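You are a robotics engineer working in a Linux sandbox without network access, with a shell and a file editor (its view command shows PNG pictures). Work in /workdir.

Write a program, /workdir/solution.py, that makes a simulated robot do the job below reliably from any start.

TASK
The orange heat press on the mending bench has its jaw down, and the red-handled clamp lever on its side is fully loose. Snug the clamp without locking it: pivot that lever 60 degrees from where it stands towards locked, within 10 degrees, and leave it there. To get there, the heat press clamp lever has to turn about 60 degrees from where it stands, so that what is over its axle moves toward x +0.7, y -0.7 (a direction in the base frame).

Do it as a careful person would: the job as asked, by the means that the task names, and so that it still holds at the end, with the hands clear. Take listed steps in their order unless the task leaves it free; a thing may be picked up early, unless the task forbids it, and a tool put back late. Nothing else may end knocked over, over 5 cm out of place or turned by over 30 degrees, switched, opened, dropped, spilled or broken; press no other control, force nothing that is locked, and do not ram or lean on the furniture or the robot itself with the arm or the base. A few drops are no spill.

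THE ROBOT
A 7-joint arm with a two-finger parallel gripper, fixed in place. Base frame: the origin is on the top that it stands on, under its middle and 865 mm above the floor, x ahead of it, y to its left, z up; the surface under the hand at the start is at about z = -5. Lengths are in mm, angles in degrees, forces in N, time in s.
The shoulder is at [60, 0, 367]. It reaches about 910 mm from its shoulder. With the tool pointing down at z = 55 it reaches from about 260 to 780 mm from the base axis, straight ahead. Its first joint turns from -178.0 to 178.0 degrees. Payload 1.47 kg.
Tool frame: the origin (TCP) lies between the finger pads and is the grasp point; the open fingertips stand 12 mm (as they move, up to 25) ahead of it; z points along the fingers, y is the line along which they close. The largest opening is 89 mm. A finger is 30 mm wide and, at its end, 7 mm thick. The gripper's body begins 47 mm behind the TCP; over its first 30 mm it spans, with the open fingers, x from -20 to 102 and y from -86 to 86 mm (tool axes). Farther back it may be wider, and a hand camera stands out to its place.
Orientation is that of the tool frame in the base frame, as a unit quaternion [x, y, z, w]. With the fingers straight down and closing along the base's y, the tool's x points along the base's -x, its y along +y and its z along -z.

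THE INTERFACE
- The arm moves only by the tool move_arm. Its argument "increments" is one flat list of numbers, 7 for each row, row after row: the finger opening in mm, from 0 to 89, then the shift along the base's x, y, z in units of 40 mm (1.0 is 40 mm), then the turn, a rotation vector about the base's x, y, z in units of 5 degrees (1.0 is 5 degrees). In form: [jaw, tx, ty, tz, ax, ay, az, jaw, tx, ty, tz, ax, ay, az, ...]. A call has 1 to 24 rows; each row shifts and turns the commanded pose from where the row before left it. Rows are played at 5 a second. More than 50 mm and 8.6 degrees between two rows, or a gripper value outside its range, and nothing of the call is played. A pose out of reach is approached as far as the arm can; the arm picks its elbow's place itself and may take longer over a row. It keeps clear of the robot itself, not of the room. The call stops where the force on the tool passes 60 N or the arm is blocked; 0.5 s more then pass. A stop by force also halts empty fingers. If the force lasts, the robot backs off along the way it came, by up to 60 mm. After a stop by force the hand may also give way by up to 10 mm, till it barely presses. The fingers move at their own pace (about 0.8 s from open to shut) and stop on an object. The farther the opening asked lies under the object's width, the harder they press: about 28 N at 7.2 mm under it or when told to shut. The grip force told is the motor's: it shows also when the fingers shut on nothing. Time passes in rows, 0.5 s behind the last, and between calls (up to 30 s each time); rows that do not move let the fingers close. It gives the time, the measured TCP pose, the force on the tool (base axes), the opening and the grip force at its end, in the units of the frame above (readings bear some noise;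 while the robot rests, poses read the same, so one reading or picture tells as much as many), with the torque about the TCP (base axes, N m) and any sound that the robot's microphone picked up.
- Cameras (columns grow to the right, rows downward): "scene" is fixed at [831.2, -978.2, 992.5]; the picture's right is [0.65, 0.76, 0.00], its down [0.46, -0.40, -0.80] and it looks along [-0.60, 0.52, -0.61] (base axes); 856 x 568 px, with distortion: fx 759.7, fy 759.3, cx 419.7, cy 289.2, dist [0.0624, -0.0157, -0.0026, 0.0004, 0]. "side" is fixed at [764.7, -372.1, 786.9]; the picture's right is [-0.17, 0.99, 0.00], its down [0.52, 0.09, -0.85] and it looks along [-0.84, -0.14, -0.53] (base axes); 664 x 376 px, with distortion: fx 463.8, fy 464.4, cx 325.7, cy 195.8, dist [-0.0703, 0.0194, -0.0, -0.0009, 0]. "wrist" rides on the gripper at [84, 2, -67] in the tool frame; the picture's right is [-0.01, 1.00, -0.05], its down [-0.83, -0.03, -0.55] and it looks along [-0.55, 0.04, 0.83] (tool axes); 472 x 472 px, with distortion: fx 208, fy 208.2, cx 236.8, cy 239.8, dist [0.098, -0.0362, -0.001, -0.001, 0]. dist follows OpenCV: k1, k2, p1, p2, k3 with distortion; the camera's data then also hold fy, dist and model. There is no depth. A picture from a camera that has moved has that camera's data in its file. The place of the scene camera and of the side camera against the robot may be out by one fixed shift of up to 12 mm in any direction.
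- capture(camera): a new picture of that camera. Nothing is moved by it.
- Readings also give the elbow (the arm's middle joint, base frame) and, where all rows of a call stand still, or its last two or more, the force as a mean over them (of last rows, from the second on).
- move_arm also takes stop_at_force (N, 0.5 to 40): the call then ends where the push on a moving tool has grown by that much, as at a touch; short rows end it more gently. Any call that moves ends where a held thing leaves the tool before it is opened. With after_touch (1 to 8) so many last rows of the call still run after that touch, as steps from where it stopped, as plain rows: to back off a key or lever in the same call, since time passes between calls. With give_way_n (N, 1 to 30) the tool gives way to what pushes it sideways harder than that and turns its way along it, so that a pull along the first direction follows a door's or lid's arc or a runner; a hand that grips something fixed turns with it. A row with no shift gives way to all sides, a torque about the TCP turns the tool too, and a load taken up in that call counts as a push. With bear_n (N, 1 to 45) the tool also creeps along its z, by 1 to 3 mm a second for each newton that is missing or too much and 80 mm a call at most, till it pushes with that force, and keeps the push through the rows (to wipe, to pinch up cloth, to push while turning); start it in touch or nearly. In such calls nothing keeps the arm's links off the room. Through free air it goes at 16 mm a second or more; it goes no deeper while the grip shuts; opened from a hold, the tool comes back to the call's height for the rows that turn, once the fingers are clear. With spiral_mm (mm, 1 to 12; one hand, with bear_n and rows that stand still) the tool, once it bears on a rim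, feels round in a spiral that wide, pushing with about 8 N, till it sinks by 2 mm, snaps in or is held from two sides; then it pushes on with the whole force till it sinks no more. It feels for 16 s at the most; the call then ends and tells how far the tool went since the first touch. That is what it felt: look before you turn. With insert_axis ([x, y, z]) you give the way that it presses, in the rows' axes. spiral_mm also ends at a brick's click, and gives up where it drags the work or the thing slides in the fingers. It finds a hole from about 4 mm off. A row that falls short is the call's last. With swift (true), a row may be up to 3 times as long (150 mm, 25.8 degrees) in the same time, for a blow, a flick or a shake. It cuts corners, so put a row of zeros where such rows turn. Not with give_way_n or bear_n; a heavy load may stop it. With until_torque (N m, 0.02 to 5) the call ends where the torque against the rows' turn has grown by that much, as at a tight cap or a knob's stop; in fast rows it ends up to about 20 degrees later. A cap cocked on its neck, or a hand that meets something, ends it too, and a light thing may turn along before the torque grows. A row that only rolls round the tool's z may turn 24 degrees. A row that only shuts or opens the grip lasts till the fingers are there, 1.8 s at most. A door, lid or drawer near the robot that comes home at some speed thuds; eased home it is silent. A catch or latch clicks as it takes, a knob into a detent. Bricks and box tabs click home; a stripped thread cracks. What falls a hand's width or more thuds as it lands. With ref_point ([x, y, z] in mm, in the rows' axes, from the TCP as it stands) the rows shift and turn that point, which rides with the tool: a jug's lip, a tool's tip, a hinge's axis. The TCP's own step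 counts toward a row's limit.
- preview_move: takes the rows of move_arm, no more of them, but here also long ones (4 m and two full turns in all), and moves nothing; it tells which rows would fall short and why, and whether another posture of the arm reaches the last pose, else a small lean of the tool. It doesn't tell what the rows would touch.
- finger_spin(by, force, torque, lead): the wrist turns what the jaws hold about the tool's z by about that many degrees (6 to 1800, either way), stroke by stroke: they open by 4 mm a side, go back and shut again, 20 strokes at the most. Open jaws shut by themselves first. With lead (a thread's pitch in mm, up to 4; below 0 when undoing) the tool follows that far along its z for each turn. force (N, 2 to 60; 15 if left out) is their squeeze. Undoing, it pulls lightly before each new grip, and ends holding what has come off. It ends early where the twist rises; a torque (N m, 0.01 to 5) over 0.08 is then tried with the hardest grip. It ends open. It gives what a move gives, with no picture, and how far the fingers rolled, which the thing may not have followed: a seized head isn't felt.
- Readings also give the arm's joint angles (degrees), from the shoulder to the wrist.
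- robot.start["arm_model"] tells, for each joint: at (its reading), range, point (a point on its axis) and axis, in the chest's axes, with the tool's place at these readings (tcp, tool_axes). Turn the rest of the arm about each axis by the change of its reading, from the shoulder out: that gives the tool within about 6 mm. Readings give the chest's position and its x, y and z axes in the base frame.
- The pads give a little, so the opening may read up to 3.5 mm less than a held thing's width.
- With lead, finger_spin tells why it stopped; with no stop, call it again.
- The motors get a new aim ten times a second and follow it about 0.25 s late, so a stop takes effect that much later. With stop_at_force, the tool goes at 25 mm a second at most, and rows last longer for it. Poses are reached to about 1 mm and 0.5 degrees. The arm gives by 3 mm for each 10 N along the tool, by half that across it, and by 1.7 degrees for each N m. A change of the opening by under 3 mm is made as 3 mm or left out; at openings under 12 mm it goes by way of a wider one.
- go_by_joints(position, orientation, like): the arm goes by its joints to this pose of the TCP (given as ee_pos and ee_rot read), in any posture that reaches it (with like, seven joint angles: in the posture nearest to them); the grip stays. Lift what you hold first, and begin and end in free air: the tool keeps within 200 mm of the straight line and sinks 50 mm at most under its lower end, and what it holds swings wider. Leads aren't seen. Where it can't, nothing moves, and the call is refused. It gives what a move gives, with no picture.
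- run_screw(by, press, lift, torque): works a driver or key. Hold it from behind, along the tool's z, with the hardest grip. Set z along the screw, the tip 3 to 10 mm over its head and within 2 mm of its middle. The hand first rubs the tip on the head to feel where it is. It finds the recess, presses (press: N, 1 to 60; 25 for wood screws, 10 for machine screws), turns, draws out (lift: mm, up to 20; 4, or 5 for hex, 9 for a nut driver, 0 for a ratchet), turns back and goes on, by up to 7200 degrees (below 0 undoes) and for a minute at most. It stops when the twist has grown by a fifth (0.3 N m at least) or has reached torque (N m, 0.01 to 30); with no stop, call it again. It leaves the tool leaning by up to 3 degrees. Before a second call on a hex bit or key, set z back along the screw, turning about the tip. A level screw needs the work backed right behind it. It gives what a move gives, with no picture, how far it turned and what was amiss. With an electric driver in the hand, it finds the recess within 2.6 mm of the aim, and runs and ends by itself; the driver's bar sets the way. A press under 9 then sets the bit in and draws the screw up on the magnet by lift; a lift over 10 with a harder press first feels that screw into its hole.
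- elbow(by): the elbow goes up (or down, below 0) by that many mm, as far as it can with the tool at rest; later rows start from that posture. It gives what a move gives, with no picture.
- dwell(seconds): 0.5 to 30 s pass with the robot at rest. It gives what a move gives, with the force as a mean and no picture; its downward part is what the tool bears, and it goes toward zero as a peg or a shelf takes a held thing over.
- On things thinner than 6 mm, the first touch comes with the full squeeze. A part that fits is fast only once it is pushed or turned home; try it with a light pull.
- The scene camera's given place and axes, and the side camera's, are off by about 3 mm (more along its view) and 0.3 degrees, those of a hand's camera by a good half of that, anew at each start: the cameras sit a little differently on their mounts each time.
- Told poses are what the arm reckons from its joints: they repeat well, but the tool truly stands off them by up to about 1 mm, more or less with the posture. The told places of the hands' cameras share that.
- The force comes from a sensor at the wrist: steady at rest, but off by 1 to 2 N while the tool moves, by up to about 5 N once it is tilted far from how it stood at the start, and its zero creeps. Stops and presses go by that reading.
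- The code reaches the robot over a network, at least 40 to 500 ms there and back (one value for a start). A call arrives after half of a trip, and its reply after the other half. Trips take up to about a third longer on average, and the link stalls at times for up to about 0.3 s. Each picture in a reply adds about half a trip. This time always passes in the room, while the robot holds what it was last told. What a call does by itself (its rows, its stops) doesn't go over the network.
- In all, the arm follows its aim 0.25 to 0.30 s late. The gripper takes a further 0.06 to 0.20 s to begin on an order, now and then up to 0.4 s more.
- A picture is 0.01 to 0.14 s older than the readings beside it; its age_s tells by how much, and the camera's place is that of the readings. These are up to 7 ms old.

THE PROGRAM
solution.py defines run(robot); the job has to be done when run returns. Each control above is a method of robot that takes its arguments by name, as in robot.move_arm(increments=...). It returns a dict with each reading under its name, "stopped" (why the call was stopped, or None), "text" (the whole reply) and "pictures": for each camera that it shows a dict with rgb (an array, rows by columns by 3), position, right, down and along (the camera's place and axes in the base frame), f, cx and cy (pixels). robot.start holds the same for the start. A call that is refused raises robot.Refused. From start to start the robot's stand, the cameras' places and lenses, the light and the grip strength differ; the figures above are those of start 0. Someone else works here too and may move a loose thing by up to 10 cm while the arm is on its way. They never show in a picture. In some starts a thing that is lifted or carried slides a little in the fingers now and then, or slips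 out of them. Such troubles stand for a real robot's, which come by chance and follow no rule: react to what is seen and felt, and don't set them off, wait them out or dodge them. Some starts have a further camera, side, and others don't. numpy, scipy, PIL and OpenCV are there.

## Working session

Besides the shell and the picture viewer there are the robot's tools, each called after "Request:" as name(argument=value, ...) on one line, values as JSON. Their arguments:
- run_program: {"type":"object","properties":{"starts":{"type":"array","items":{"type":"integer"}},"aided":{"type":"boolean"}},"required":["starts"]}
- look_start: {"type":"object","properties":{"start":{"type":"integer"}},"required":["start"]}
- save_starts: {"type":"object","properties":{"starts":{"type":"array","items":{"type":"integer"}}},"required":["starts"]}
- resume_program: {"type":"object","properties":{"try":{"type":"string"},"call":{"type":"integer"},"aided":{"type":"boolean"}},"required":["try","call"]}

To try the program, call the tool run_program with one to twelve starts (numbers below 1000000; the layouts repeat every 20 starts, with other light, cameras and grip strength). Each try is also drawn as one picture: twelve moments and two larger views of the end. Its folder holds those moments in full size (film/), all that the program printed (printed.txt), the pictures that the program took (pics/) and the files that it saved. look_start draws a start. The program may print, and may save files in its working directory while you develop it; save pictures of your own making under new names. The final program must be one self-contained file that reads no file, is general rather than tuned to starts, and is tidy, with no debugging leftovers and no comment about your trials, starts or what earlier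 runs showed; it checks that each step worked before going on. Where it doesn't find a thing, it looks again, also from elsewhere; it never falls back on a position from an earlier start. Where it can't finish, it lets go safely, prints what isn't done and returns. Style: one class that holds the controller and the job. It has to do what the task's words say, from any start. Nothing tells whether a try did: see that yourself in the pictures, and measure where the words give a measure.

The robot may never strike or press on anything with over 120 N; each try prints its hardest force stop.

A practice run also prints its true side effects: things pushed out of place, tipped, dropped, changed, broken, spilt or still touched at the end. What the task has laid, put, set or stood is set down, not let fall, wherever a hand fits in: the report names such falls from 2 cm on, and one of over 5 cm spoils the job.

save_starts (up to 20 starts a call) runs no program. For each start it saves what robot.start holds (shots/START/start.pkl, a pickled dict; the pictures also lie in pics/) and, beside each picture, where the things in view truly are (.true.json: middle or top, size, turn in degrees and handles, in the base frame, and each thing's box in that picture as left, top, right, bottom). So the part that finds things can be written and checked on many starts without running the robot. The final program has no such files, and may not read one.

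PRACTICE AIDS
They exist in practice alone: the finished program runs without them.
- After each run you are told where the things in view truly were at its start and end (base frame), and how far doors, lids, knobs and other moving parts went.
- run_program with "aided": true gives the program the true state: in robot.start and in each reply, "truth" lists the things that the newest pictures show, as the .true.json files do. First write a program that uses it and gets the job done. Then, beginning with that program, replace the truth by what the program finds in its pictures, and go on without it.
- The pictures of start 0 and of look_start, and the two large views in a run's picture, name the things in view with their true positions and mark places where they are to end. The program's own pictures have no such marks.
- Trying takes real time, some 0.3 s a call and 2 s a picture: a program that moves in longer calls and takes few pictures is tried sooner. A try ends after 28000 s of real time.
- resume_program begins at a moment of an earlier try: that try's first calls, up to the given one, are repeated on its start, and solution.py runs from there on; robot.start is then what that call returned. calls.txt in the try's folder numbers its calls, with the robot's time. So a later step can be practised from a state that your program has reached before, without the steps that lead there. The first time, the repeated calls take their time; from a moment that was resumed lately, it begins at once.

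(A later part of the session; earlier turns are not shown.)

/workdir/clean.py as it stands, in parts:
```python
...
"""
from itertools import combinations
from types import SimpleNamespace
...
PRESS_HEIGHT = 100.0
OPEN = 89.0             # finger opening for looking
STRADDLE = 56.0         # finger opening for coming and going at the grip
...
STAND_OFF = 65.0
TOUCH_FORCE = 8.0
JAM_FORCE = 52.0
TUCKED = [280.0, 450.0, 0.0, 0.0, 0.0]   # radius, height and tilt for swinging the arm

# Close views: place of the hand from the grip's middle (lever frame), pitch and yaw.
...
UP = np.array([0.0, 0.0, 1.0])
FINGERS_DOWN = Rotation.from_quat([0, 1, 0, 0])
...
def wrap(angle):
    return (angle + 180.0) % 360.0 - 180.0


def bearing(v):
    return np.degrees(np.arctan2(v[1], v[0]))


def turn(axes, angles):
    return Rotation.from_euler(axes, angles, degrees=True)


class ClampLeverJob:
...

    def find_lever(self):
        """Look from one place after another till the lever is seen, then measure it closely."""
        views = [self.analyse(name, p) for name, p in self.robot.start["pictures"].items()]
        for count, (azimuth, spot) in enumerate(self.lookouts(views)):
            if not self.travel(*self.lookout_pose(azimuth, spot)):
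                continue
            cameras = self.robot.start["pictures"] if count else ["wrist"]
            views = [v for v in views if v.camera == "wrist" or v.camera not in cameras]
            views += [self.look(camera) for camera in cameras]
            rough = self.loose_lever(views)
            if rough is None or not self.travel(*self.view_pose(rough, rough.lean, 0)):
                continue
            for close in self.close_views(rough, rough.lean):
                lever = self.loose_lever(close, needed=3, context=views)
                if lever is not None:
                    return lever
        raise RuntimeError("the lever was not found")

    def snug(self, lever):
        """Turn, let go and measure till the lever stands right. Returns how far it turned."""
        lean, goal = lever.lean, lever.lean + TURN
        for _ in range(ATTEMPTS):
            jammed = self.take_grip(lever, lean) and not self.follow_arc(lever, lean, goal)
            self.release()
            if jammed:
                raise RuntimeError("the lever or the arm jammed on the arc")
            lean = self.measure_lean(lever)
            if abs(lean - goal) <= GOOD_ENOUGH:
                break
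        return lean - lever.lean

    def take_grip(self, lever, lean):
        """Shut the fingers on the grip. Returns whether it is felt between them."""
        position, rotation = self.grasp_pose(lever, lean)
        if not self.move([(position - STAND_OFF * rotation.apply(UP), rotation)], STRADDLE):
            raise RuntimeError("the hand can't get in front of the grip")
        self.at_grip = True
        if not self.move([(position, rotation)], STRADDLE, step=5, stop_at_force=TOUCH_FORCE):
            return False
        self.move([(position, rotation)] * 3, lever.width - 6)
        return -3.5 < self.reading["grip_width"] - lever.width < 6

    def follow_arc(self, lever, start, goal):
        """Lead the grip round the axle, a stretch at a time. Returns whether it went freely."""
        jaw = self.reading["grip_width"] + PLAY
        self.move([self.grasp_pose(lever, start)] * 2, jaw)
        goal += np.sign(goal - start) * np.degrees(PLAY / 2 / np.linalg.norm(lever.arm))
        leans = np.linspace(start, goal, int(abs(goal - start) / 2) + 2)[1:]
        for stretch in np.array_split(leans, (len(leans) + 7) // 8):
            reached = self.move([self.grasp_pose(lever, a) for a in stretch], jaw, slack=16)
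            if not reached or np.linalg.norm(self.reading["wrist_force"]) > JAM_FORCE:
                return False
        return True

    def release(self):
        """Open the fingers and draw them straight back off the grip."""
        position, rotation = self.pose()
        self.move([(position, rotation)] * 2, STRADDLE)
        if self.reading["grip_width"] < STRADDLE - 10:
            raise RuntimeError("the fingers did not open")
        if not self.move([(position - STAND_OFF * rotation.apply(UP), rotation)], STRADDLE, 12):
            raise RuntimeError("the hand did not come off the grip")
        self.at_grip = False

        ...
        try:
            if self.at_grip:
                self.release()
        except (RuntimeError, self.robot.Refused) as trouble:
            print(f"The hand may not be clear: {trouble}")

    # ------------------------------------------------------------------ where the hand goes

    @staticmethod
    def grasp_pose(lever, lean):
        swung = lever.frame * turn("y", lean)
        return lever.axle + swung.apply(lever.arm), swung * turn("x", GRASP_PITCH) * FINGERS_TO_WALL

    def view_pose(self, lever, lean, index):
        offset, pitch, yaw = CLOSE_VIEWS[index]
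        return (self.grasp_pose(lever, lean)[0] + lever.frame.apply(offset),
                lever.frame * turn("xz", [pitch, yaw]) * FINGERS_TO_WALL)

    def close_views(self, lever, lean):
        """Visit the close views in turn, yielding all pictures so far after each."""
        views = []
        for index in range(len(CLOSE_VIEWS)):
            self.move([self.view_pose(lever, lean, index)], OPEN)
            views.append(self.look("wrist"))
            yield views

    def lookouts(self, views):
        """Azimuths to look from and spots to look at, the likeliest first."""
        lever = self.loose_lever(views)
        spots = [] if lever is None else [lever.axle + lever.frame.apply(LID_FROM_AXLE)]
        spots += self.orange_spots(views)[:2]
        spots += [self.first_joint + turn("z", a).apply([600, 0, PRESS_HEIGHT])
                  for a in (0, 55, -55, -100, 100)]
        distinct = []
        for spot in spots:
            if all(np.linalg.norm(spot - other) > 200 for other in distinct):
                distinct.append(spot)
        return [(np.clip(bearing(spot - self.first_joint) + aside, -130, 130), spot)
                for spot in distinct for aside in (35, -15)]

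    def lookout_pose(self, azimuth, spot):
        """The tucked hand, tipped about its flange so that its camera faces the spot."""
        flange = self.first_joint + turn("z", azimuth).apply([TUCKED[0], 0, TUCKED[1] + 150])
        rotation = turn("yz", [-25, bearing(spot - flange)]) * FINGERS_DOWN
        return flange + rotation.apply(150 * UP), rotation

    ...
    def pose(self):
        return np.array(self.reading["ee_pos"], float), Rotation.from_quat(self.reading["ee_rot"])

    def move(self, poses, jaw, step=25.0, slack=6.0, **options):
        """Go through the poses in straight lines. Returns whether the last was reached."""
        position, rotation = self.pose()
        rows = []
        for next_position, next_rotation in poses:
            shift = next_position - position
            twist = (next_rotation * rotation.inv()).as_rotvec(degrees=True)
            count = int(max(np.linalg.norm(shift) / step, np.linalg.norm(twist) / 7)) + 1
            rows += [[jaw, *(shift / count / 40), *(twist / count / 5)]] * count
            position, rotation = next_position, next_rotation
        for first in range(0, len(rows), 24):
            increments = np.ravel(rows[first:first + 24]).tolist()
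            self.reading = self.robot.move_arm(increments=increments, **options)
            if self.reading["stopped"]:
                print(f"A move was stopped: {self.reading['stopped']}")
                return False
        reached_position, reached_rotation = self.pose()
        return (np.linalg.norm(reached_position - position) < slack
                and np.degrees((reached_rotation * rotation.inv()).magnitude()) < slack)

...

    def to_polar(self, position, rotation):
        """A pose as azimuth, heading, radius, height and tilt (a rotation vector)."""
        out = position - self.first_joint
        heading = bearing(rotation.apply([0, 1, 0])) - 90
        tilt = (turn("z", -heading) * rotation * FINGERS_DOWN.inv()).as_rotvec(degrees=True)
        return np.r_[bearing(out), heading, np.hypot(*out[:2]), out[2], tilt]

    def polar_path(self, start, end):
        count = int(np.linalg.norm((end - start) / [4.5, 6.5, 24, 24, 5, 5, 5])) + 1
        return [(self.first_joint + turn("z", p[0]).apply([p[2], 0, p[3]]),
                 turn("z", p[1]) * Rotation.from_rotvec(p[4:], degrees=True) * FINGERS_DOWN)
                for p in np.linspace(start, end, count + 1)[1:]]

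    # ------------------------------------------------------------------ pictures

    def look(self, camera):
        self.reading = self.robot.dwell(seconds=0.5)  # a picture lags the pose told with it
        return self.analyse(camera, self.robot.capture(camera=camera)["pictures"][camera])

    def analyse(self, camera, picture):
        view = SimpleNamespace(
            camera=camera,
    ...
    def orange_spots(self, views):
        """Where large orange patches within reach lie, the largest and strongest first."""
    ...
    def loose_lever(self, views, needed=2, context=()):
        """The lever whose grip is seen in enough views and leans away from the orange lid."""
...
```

```bash
cd /workdir; python3 - <<'E'
s=open('clean.py').read()
def sub(a,b,new):
    global s
    i=s.index(a);j=s.index(b,i);s=s[:i]+new+s[j:]
def rep(a,b):
    global s
    assert s.count(a)==1,a
    s=s.replace(a,b)
rep("TUCKED = [280.0,","TUCKED = [370.0,")
sub("    def find_lever(self):","    def snug(",'''    def find_lever(self):
        """Place the lever roughly, then measure it from close by with the hand's camera."""
        for views in self.far_views():
            rough = self.loose_lever(views)
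            if rough is None or not self.travel(*self.view_pose(rough, rough.lean, 0)):
                continue
            for close in self.close_views(rough, rough.lean):
                lever = self.loose_lever(close, needed=3, context=views)
                if lever is not None:
                    return lever
        raise RuntimeError("the lever was not found")

''')
rep('''        self.move([(position, rotation)] * 3, lever.width - 6)
        return -3.5 < self.reading["grip_width"] - lever.width < 6
''','''        return -3.5 < self.set_fingers(lever.width - 6) - lever.width < 6
''')
rep("        self.move([self.grasp_pose(lever, start)] * 2, jaw)\n","        self.set_fingers(jaw)\n")
rep('''        position, rotation = self.pose()
        self.move([(position, rotation)] * 2, STRADDLE)
        if self.reading["grip_width"] < STRADDLE - 10:
            raise RuntimeError("the fingers did not open")
        if not self.move([(position - STAND_OFF * rotation.apply(UP), rotation)], STRADDLE, 12):
''','''        if not any(self.set_fingers(STRADDLE) > STRADDLE - 10 for _ in range(2)):
            raise RuntimeError("the fingers did not open")
        if not self.move([self.stood_off(*self.pose())], STRADDLE, step=12):
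''')
rep('''        position, rotation = self.grasp_pose(lever, lean)
        if not self.move([(position - STAND_OFF * rotation.apply(UP), rotation)], STRADDLE):
''','''        grasp = self.grasp_pose(lever, lean)
        if not any(self.move([self.stood_off(*grasp)], STRADDLE) for _ in range(2)):
''')
rep("self.move([(position, rotation)], STRADDLE, step=5,","self.move([grasp], STRADDLE, step=5,")
rep("    def view_pose(self",'''    @staticmethod
    def stood_off(position, rotation):
        return position - rotation.apply([0, 0, STAND_OFF]), rotation

    def view_pose(self''')
sub("    def lookouts(self, views):","    def lookout_pose",'''    def far_views(self):
        """Yield the start's pictures, then more and more from lookouts: first towards
        whatever is orange, then all round the workspace."""
        views = [self.analyse(name, p) for name, p in self.robot.start["pictures"].items()]
        yield views
        spots = self.orange_spots(views)[:3]
        spots += [self.first_joint + turn("z", a).apply([600, 0, PRESS_HEIGHT])
                  for a in (0, 50, -50, -90, 90)]
        visited = []
        for spot in spots:
            if any(np.linalg.norm(spot - other) < 200 for other in visited):
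                continue
            visited.append(spot)
            for aside in (35, 15, 55):
                azimuth = np.clip(bearing(spot - self.first_joint) + aside, -110, 110)
                if self.travel(*self.lookout_pose(azimuth, spot)):
                    views = [view for view in views if view.camera == "wrist"][-3:]
                    views += [self.look(camera) for camera in self.robot.start["pictures"]]
                    yield views

''')
sub("    def move(self, poses","    def to_polar",'''    def set_fingers(self, jaw):
        """Open or shut the fingers with the arm at rest. Returns the opening reached."""
        self.reading = self.robot.move_arm(increments=[float(jaw), 0, 0, 0, 0, 0, 0] * 3)
        return self.reading["grip_width"]

    def move(self, poses, jaw, step=25.0, slack=6.0, **options):
        """Go through the poses in straight lines. Returns whether the last was reached."""
        path = []
        for start, end in zip([self.pose(), *poses], poses):
            shift, twist = self.difference(start, end)
            count = int(max(np.linalg.norm(shift) / step, np.linalg.norm(twist) / 7)) + 1
            path += [(start[0] + u * shift, Rotation.from_rotvec(u * twist, degrees=True) * start[1])
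                     for u in np.arange(1, count + 1) / count]
        now, later = path[:MAX_ROWS], path[MAX_ROWS:]
        rows = []
        for start, end in zip([self.pose(), *now], now):
            shift, twist = self.difference(start, end)
            rows += np.r_[jaw, shift / 40, twist / 5].tolist()
        self.reading = self.robot.move_arm(increments=rows, **options)
        if self.reading["stopped"]:
            print(f"A move was stopped: {self.reading['stopped']}")
            return False
        if max(map(np.linalg.norm, self.difference(self.pose(), now[-1]))) > slack:
            return False
        return not later or self.move(later, jaw, step, slack, **options)

    @staticmethod
    def difference(start, end):
        return end[0] - start[0], (end[1] * start[1].inv()).as_rotvec(degrees=True)

    def travel(self, position, rotation):
        """A long move: tuck the hand in, swing round with the elbow high, turn the hand
        and reach out. Returns whether the pose was reached."""
        here, there = self.to_polar(*self.pose()), self.to_polar(position, rotation)
        last_joint = self.reading["joint angles"][6]
        here[1] = last_joint + wrap(here[1] - last_joint)
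        azimuths = np.linspace(here[0], there[0], int(abs(there[0] - here[0]) / 30) + 2)
        stops = [np.r_[azimuth, np.clip(here[1], -120, 120), TUCKED] for azimuth in azimuths]
        for stop in [*stops, np.r_[there[:2], TUCKED]]:
            if not self.move(self.polar_path(here, stop), OPEN):
                return False
            self.raise_elbow()
            here = stop
        return self.move(self.polar_path(here, there), OPEN, slack=25)

    def raise_elbow(self):
        with suppress(self.robot.Refused):
            self.reading = self.robot.elbow(by=200)

''')
sub("    def to_polar","    # ------------------------------------------------------------------ pictures",'''    def to_polar(self, position, rotation):
        """A pose as azimuth, roll, radius, height and tilt (a rotation vector). The roll is
        what the last joint reads with the fingers down, so a path that is straight in these
        terms keeps that joint within its range."""
        out = position - self.first_joint
        heading = bearing(rotation.apply([0, 1, 0])) - 90
        tilt = (turn("z", -heading) * rotation * FINGERS_DOWN.inv()).as_rotvec(degrees=True)
        roll = wrap(bearing(out) - heading + 180)
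        return np.r_[bearing(out), roll, np.hypot(*out[:2]), out[2], tilt]

    def from_polar(self, azimuth, roll, radius, height, *tilt):
        tilted = Rotation.from_rotvec(tilt, degrees=True) * FINGERS_DOWN
        return (self.first_joint + turn("z", azimuth).apply([radius, 0, height]),
                turn("z", azimuth - roll + 180) * tilted)

    def polar_path(self, start, end):
        count = int(np.linalg.norm((end - start) / [3, 6.5, 24, 24, 5, 5, 5])) + 1
        return [self.from_polar(*p) for p in np.linspace(start, end, count + 1)[1:]]

''')
rep("from itertools","from contextlib import suppress\nfrom itertools")
rep("JAM_FORCE = 52.0\n","JAM_FORCE = 52.0\nMAX_ROWS = 24\n")
open('clean.py','w').write(s)
E
(cat clean.py tail.py; echo 'DROP=("side",)') > solution.py; python3 -c "import solution"
```

```text
(no output)
```

Request:
run_program(starts=[8,26,22,29,4])

```text
start 8: the program ran to its end; ended at 77 s after 36 calls; force stops 0; side effects: none; picture: runs/008_start8/film.png
truly, at the start (base frame, mm): heat press clamp lever middle [570.0, 103.0, 208.0], turned to 100.0 degrees (shut 0.0, open 100.0); thread tension dial middle [389.0, -103.0, 230.0], turned to 90.0 degrees (shut 0.0, open 180.0); thread spool middle [370.0, -247.0, 290.0], turned 140.0 degrees; bobbin winder middle [281.0, -277.0, 273.0], slid to 0.0 (shut 0.0, open 14.0); thread spool middle [572.0, -279.0, 460.0], turned -121.0 degrees; thread spool middle [598.0, -250.0, 460.0], turned -132.0 degrees; thread spool middle [547.0, -310.0, 460.0], turned -126.0 degrees; presser foot lever middle [506.0, -49.0, 159.0], slid to 0.2 (shut 0.0, open 15.0); thread spool middle [623.0, -223.0, 460.0], turned -132.0 degrees; thread spool middle [573.0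, -275.0, 550.0], turned -139.0 degrees; thread spool middle [512.0, -353.0, 460.0], turned -133.0 degrees; thread spool middle [546.0, -310.0, 550.0], turned -132.0 degrees; thread spool middle [647.0, -195.0, 460.0], turned -129.0 degrees; thread spool middle [611.0, -237.0, 550.0], turned -129.0 degrees; needle bar middle [467.0, -67.0, 124.0], slid to -0.0 (shut 0.0, open 14.0); thread spool middle [510.0, -351.0, 550.0], turned -142.0 degrees
truly, at the end (base frame, mm): heat press clamp lever middle [625.0, 170.0, 186.0], turned to 40.6 degrees (shut 0.0, open 100.0); green button drawer middle [703.0, 0.0, 363.0], slid to 0.0 (shut 0.0, open 110.0); purple button drawer middle [703.0, 0.0, 448.0], slid to 0.0 (shut 0.0, open 110.0); blue button drawer middle [802.0, 119.0, 363.0], slid to 0.0 (shut 0.0, open 110.0); pink button drawer middle [802.0, 119.0, 448.0], slid to 0.0 (shut 0.0, open 110.0); brass button drawer middle [703.0, 0.0, 533.0], slid to 0.0 (shut 0.0, open 110.0); coat button drawer middle [802.0, 119.0, 533.0], slid to 0.0 (shut 0.0, open 110.0); presser foot lever middle [506.0, -49.0, 159.0], slid to 0.2 (shut 0.0, open 15.0); heat press lid middle [705.0, 203.0, 88.0], turned to -0.3 degrees (shut 0.0, open 62.0); tiny button drawer middle [703.0, 0.0, 618.0], slid to 0.0 (shut 0.0, open 110.0); thread tension dial middle [389.0, -103.0, 230.0], turned to 90.0 degrees (shut 0.0, open 180.0); odd button drawer middle [802.0, 119.0, 618.0], slid to 0.0 (shut 0.0, open 110.0); red button drawer middle [901.0, 239.0, 363.0], slid to 0.0 (shut 0.0, open 110.0); yellow button drawer middle [901.0, 239.0, 448.0], slid to 0.0 (shut 0.0, open 110.0); needle bar middle [467.0, -67.0, 124.0], slid to -0.0 (shut 0.0, open 14.0); iron-on patch middle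 [418.0, 234.0, -4.0], turned 160.0 degrees
truly, parts that move: heat press clamp lever turns from 0 (shut) to 100 (open) degrees: 100 at the start, 40.6 to 100 on the way, 40.6 at the end; thread tension dial turns from 0 (shut) to 180 (open) degrees: 90 at the start, 90 to 90 on the way, 90 at the end; bobbin winder slides from 0 (shut) to 14 (open) mm: 0 at the start, 0 to 0 on the way, 0 at the end; presser foot lever slides from 0 (shut) to 15 (open) mm: 0.2 at the start, 0.2 to 0.2 on the way, 0.2 at the end; needle bar slides from 0 (shut) to 14 (open) mm: -0 at the start, -0 to -0 on the way, -0 at the end; purple button drawer slides from 0 (shut) to 110 (open) mm: 0 at the start, 0 to 0 on the way, 0 at the end; brass button drawer slides from 0 (shut) to 110 (open) mm: 0 at the start, 0 to 0 on the way, 0 at the end; green button drawer slides from 0 (shut) to 110 (open) mm: 0 at the start, 0 to 0 on the way, 0 at the end
Done: the clamp lever has turned 59.5 of 60 degrees.

start 26: the program ran to its end; ended at 84 s after 47 calls; force stops 0; side effects: none; picture: runs/008_start26/film.png
truly, at the start (base frame, mm): heat press clamp lever middle [597.0, 58.0, 205.0], turned to 100.0 degrees (shut 0.0, open 100.0); thread spool middle [338.0, -251.0, 287.0], turned 130.0 degrees; thread tension dial middle [383.0, -113.0, 227.0], turned to 90.0 degrees (shut 0.0, open 180.0); bobbin winder middle [245.0, -265.0, 269.0], slid to 0.0 (shut 0.0, open 14.0); thread spool middle [531.0, -319.0, 457.0], turned -132.0 degrees; thread spool middle [501.0, -345.0, 457.0], turned -137.0 degrees; thread spool middle [562.0, -295.0, 457.0], turned -142.0 degrees; thread spool middle [591.0, -272.0, 457.0], turned -142.0 degrees; thread spool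 middle [533.0, -315.0, 547.0], turned -150.0 degrees; thread spool middle [500.0, -345.0, 547.0], turned -142.0 degrees; thread spool middle [620.0, -250.0, 457.0], turned -139.0 degrees; thread spool middle [577.0, -284.0, 547.0], turned -139.0 degrees; thread spool middle [457.0, -379.0, 547.0], turned -152.0 degrees; thread spool middle [615.0, -254.0, 547.0], turned -143.0 degrees; thread spool middle [653.0, -223.0, 457.0], turned -142.0 degrees; presser foot lever middle [507.0, -81.0, 155.0], slid to 0.2 (shut 0.0, open 15.0)
truly, at the end (base frame, mm): heat press clamp lever middle [662.0, 113.0, 183.0], turned to 40.9 degrees (shut 0.0, open 100.0); green button drawer middle [710.0, -68.0, 360.0], slid to 0.0 (shut 0.0, open 110.0); purple button drawer middle [710.0, -68.0, 445.0], slid to 0.0 (shut 0.0, open 110.0); blue button drawer middle [828.0, 32.0, 360.0], slid to 0.0 (shut 0.0, open 110.0); pink button drawer middle [828.0, 32.0, 445.0], slid to 0.0 (shut 0.0, open 110.0); brass button drawer middle [710.0, -68.0, 530.0], slid to 0.0 (shut 0.0, open 110.0); coat button drawer middle [828.0, 32.0, 530.0], slid to 0.0 (shut 0.0, open 110.0); presser foot lever middle [507.0, -81.0, 155.0], slid to 0.2 (shut 0.0, open 15.0); heat press lid middle [748.0, 132.0, 85.0], turned to -0.2 degrees (shut 0.0, open 62.0); heat press dial middle [601.0, 190.0, 23.0], turned to 0.0 degrees (shut 0.0, open 200.0); tiny button drawer middle [710.0, -68.0, 615.0], slid to 0.0 (shut 0.0, open 110.0); thread tension dial middle [383.0, -113.0, 227.0], turned to 90.0 degrees (shut 0.0, open 180.0); odd button drawer middle [828.0, 32.0, 615.0], slid to 0.0 (shut 0.0, open 110.0); red button drawer middle [947.0, 132.0, 360.0], slid to 0.0 (shut 0.0, open 110.0);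 needle bar middle [466.0, -92.0, 120.0], slid to -0.0 (shut 0.0, open 14.0); yellow button drawer middle [947.0, 132.0, 445.0], slid to 0.0 (shut 0.0, open 110.0)
truly, parts that move: heat press clamp lever turns from 0 (shut) to 100 (open) degrees: 100 at the start, 40.9 to 100 on the way, 40.9 at the end; thread tension dial turns from 0 (shut) to 180 (open) degrees: 90 at the start, 90 to 90 on the way, 90 at the end; bobbin winder slides from 0 (shut) to 14 (open) mm: 0 at the start, 0 to 0 on the way, 0 at the end; presser foot lever slides from 0 (shut) to 15 (open) mm: 0.2 at the start, 0.2 to 0.2 on the way, 0.2 at the end; purple button drawer slides from 0 (shut) to 110 (open) mm: 0 at the start, 0 to 0 on the way, 0 at the end; brass button drawer slides from 0 (shut) to 110 (open) mm: 0 at the start, 0 to 0 on the way, 0 at the end; green button drawer slides from 0 (shut) to 110 (open) mm: 0 at the start, 0 to 0 on the way, 0 at the end; tiny button drawer slides from 0 (shut) to 110 (open) mm: 0 at the start, 0 to 0 on the way, 0 at the end
Done: the clamp lever has turned 59.1 of 60 degrees.

start 22: the program ran to its end; ended at 76 s after 49 calls; force stops 0; side effects: none; picture: runs/008_start22/film.png
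truly, at the start (base frame, mm): heat press clamp lever middle [588.0, 138.0, 206.0], turned to 100.0 degrees (shut 0.0, open 100.0); thread spool middle [396.0, -215.0, 288.0], turned 142.0 degrees; bobbin winder middle [308.0, -247.0, 271.0], slid to 0.0 (shut 0.0, open 14.0); thread spool middle [573.0, -275.0, 458.0], turned -125.0 degrees; thread spool middle [540.0, -319.0, 458.0], turned -132.0 degrees; thread spool middle [598.0, -244.0, 458.0], turned -120.0 degrees; thread spool middle [505.0, -361.0, 458.0], turned -134.0 degrees; thread tension dial middle [412.0, -71.0, 228.0], turned to 90.0 degrees (shut 0.0, open 180.0); thread spool middle [624.0, -214.0, 458.0], turned -131.0 degrees; thread spool middle [538.0, -317.0, 548.0], turned -141.0 degrees; thread spool middle [573.0, -275.0, 548.0], turned -131.0 degrees; thread spool middle [599.0, -239.0, 548.0], turned -138.0 degrees; thread spool middle [648.0, -186.0, 458.0], turned -131.0 degrees; thread spool middle [456.0, -430.0, 458.0], turned -134.0 degrees; thread spool middle [636.0, -201.0, 548.0], turned -128.0 degrees; thread spool middle [672.0, -158.0, 458.0], turned -128.0 degrees
truly, at the end (base frame, mm): heat press clamp lever middle [642.0, 206.0, 184.0], turned to 40.2 degrees (shut 0.0, open 100.0); green button drawer middle [724.0, 38.0, 361.0], slid to 0.0 (shut 0.0, open 110.0); purple button drawer middle [724.0, 38.0, 446.0], slid to 0.0 (shut 0.0, open 110.0); blue button drawer middle [820.0, 159.0, 361.0], slid to 0.0 (shut 0.0, open 110.0); pink button drawer middle [820.0, 159.0, 446.0], slid to 0.0 (shut 0.0, open 110.0); brass button drawer middle [724.0, 38.0, 531.0], slid to 0.0 (shut 0.0, open 110.0); coat button drawer middle [820.0, 159.0, 531.0], slid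 to 0.0 (shut 0.0, open 110.0); presser foot lever middle [528.0, -15.0, 157.0], slid to 0.2 (shut 0.0, open 15.0); heat press lid middle [721.0, 241.0, 86.0], turned to -0.2 degrees (shut 0.0, open 62.0); heat press dial middle [566.0, 269.0, 24.0], turned to 0.0 degrees (shut 0.0, open 200.0); tiny button drawer middle [724.0, 38.0, 616.0], slid to 0.0 (shut 0.0, open 110.0); odd button drawer middle [820.0, 159.0, 616.0], slid to 0.0 (shut 0.0, open 110.0); thread tension dial middle [412.0, -71.0, 228.0], turned to 90.0 degrees (shut 0.0, open 180.0); red button drawer middle [916.0, 281.0, 361.0], slid to 0.0 (shut 0.0, open 110.0); yellow button drawer middle [916.0, 281.0, 446.0], slid to 0.0 (shut 0.0, open 110.0); needle bar middle [489.0, -34.0, 122.0], slid to -0.0 (shut 0.0, open 14.0)
truly, parts that move: heat press clamp lever turns from 0 (shut) to 100 (open) degrees: 100 at the start, 40.2 to 100 on the way, 40.2 at the end; bobbin winder slides from 0 (shut) to 14 (open) mm: 0 at the start, 0 to 0 on the way, 0 at the end; thread tension dial turns from 0 (shut) to 180 (open) degrees: 90 at the start, 90 to 90 on the way, 90 at the end; purple button drawer slides from 0 (shut) to 110 (open) mm: 0 at the start, 0 to 0 on the way, 0 at the end; presser foot lever slides from 0 (shut) to 15 (open) mm: 0.2 at the start, 0.2 to 0.2 on the way, 0.2 at the end; brass button drawer slides from 0 (shut) to 110 (open) mm: 0 at the start, 0 to 0 on the way, 0 at the end; green button drawer slides from 0 (shut) to 110 (open) mm: 0 at the start, 0 to 0 on the way, 0 at the end; tiny button drawer slides from 0 (shut) to 110 (open) mm: 0 at the start, 0 to 0 on the way, 0 at the end
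Done: the clamp lever has turned 59.7 of 60 degrees.

start 29: the program ran to its end; ended at 61 s after 34 calls; force stops 0; side effects: none; picture: runs/008_start29/film.png
truly, at the start (base frame, mm): heat press clamp lever middle [240.0, -384.0, 211.0], turned to 100.0 degrees (shut 0.0, open 100.0); purple button drawer middle [234.0, -553.0, 451.0], slid to 0.0 (shut 0.0, open 110.0); green button drawer middle [234.0, -553.0, 366.0], slid to 0.0 (shut 0.0, open 110.0); brass button drawer middle [234.0, -553.0, 536.0], slid to 0.0 (shut 0.0, open 110.0); tiny button drawer middle [234.0, -553.0, 621.0], slid to 0.0 (shut 0.0, open 110.0); thread tension dial middle [-32.0, -357.0, 233.0], turned to 90.0 degrees (shut 0.0, open 180.0); pink button drawer middle [388.0, -565.0, 451.0], slid to 0.0 (shut 0.0, open 110.0); thread spool middle [85.0, -625.0, 463.0], turned 174.0 degrees; presser foot lever middle [80.0, -421.0, 161.0], slid to 0.2 (shut 0.0, open 15.0); blue button drawer middle [388.0, -565.0, 366.0], slid to 0.0 (shut 0.0, open 110.0); coat button drawer middle [388.0, -565.0, 536.0], slid to 0.0 (shut 0.0, open 110.0); thread spool middle [42.0, -621.0, 463.0], turned 177.0 degrees; thread spool middle [80.0, -623.0, 553.0], turned -174.0 degrees; thread spool middle [6.0, -617.0, 463.0], turned 174.0 degrees; odd button drawer middle [388.0, -565.0, 621.0], slid to 0.0 (shut 0.0, open 110.0); thread spool middle [-31.0, -612.0, 463.0], turned 174.0 degrees
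truly, at the end (base frame, mm): heat press clamp lever middle [325.0, -391.0, 190.0], turned to 42.0 degrees (shut 0.0, open 100.0); green button drawer middle [234.0, -553.0, 366.0], slid to 0.0 (shut 0.0, open 110.0); purple button drawer middle [234.0, -553.0, 451.0], slid to 0.0 (shut 0.0, open 110.0); blue button drawer middle [388.0, -565.0, 366.0], slid to 0.0 (shut 0.0, open 110.0); pink button drawer middle [388.0, -565.0, 451.0], slid to 0.0 (shut 0.0, open 110.0); brass button drawer middle [234.0, -553.0, 536.0], slid to 0.0 (shut 0.0, open 110.0); coat button drawer middle [388.0, -565.0, 536.0], slid to 0.0 (shut 0.0, open 110.0); presser foot lever middle [80.0, -421.0, 161.0], slid to 0.2 (shut 0.0, open 15.0); heat press lid middle [400.0, -437.0, 91.0], turned to -0.2 degrees (shut 0.0, open 62.0); heat press dial middle [335.0, -293.0, 29.0], turned to 0.0 degrees (shut 0.0, open 200.0); tiny button drawer middle [234.0, -553.0, 621.0], slid to 0.0 (shut 0.0, open 110.0); thread tension dial middle [-32.0, -357.0, 233.0], turned to 90.0 degrees (shut 0.0, open 180.0); odd button drawer middle [388.0, -565.0, 621.0], slid to 0.0 (shut 0.0, open 110.0); red button drawer middle [543.0, -576.0, 366.0], slid to 0.0 (shut 0.0, open 110.0); yellow button drawer middle [543.0, -576.0, 451.0], slid to 0.0 (shut 0.0, open 110.0); needle bar middle [42.0, -400.0, 126.0], slid to -0.0 (shut 0.0, open 14.0)
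truly, parts that move: heat press clamp lever turns from 0 (shut) to 100 (open) degrees: 100 at the start, 42 to 100 on the way, 42 at the end; purple button drawer slides from 0 (shut) to 110 (open) mm: 0 at the start, 0 to 0 on the way, 0 at the end; green button drawer slides from 0 (shut) to 110 (open) mm: 0 at the start, 0 to 0 on the way, 0 at the end; brass button drawer slides from 0 (shut) to 110 (open) mm: 0 at the start, 0 to 0 on the way, 0 at the end; tiny button drawer slides from 0 (shut) to 110 (open) mm: 0 at the start, 0 to 0 on the way, 0 at the end; thread tension dial turns from 0 (shut) to 180 (open) degrees: 90 at the start, 90 to 90 on the way, 90 at the end; pink button drawer slides from 0 (shut) to 110 (open) mm: 0 at the start, 0 to 0 on the way, 0 at the end; presser foot lever slides from 0 (shut) to 15 (open) mm: 0.2 at the start, 0.2 to 0.2 on the way, 0.2 at the end
Done: the clamp lever has turned 58.1 of 60 degrees.

start 4: the program ran to its end; ended at 68 s after 44 calls; force stops 0; side effects: none; picture: runs/008_start4/film.png
truly, at the start (base frame, mm): heat press clamp lever middle [524.0, 45.0, 211.0], turned to 100.0 degrees (shut 0.0, open 100.0); thread tension dial middle [328.0, -146.0, 233.0], turned to 90.0 degrees (shut 0.0, open 180.0); purple button drawer middle [649.0, -69.0, 450.0], slid to -0.0 (shut 0.0, open 110.0); coat button middle [673.0, -48.0, 435.0], turned -127.0 degrees; green button drawer middle [649.0, -69.0, 365.0], slid to 0.0 (shut 0.0, open 110.0); presser foot lever middle [449.0, -102.0, 161.0], slid to 0.2 (shut 0.0, open 15.0); iron-on patch middle [383.0, 187.0, -1.0], turned 156.0 degrees; brass button drawer middle [649.0, -69.0, 535.0], slid to 0.0 (shut 0.0,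 open 110.0); shirt button middle [686.0, -31.0, 520.0], turned -126.0 degrees
truly, at the end (base frame, mm): heat press clamp lever middle [584.0, 106.0, 189.0], turned to 41.1 degrees (shut 0.0, open 100.0); coat button middle [673.0, -48.0, 435.0], turned -127.0 degrees; green button drawer middle [649.0, -69.0, 365.0], slid to 0.0 (shut 0.0, open 110.0); purple button drawer middle [649.0, -69.0, 450.0], slid to -0.0 (shut 0.0, open 110.0); coat button middle [671.0, -56.0, 350.0], turned -107.0 degrees; blue button drawer middle [757.0, 42.0, 365.0], slid to 0.0 (shut 0.0, open 110.0); pink button drawer middle [757.0, 42.0, 450.0], slid to 0.0 (shut 0.0, open 110.0); shirt button middle [686.0, -31.0, 520.0], turned -126.0 degrees; shirt button middle [676.0, -47.0, 520.0], turned -113.0 degrees; brass button drawer middle [649.0, -69.0, 535.0], slid to 0.0 (shut 0.0, open 110.0); coat button drawer middle [757.0, 42.0, 535.0], slid to 0.0 (shut 0.0, open 110.0); presser foot lever middle [449.0, -102.0, 161.0], slid to 0.2 (shut 0.0, open 15.0); heat press lid middle [667.0, 133.0, 90.0], turned to -0.2 degrees (shut 0.0, open 62.0); heat press dial middle [516.0, 177.0, 29.0], turned to 0.0 degrees (shut 0.0, open 200.0); tiny button drawer middle [649.0, -69.0, 620.0], slid to 0.0 (shut 0.0, open 110.0); odd button drawer middle [757.0, 42.0, 620.0], slid to 0.0 (shut 0.0, open 110.0)
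truly, parts that move: heat press clamp lever turns from 0 (shut) to 100 (open) degrees: 100 at the start, 41.1 to 100 on the way, 41.1 at the end; thread tension dial turns from 0 (shut) to 180 (open) degrees: 90 at the start, 90 to 90 on the way, 90 at the end; purple button drawer slides from 0 (shut) to 110 (open) mm: -0 at the start, -0 to -0 on the way, -0 at the end; green button drawer slides from 0 (shut) to 110 (open) mm: 0 at the start, 0 to 0 on the way, 0 at the end; presser foot lever slides from 0 (shut) to 15 (open) mm: 0.2 at the start, 0.2 to 0.2 on the way, 0.2 at the end; brass button drawer slides from 0 (shut) to 110 (open) mm: 0 at the start, 0 to 0 on the way, 0 at the end; pink button drawer slides from 0 (shut) to 110 (open) mm: 0 at the start, 0 to 0 on the way, 0 at the end; coat button drawer slides from 0 (shut) to 110 (open) mm: 0 at the start, 0 to 0 on the way, 0 at the end
Done: the clamp lever has turned 58.5 of 60 degrees.
```

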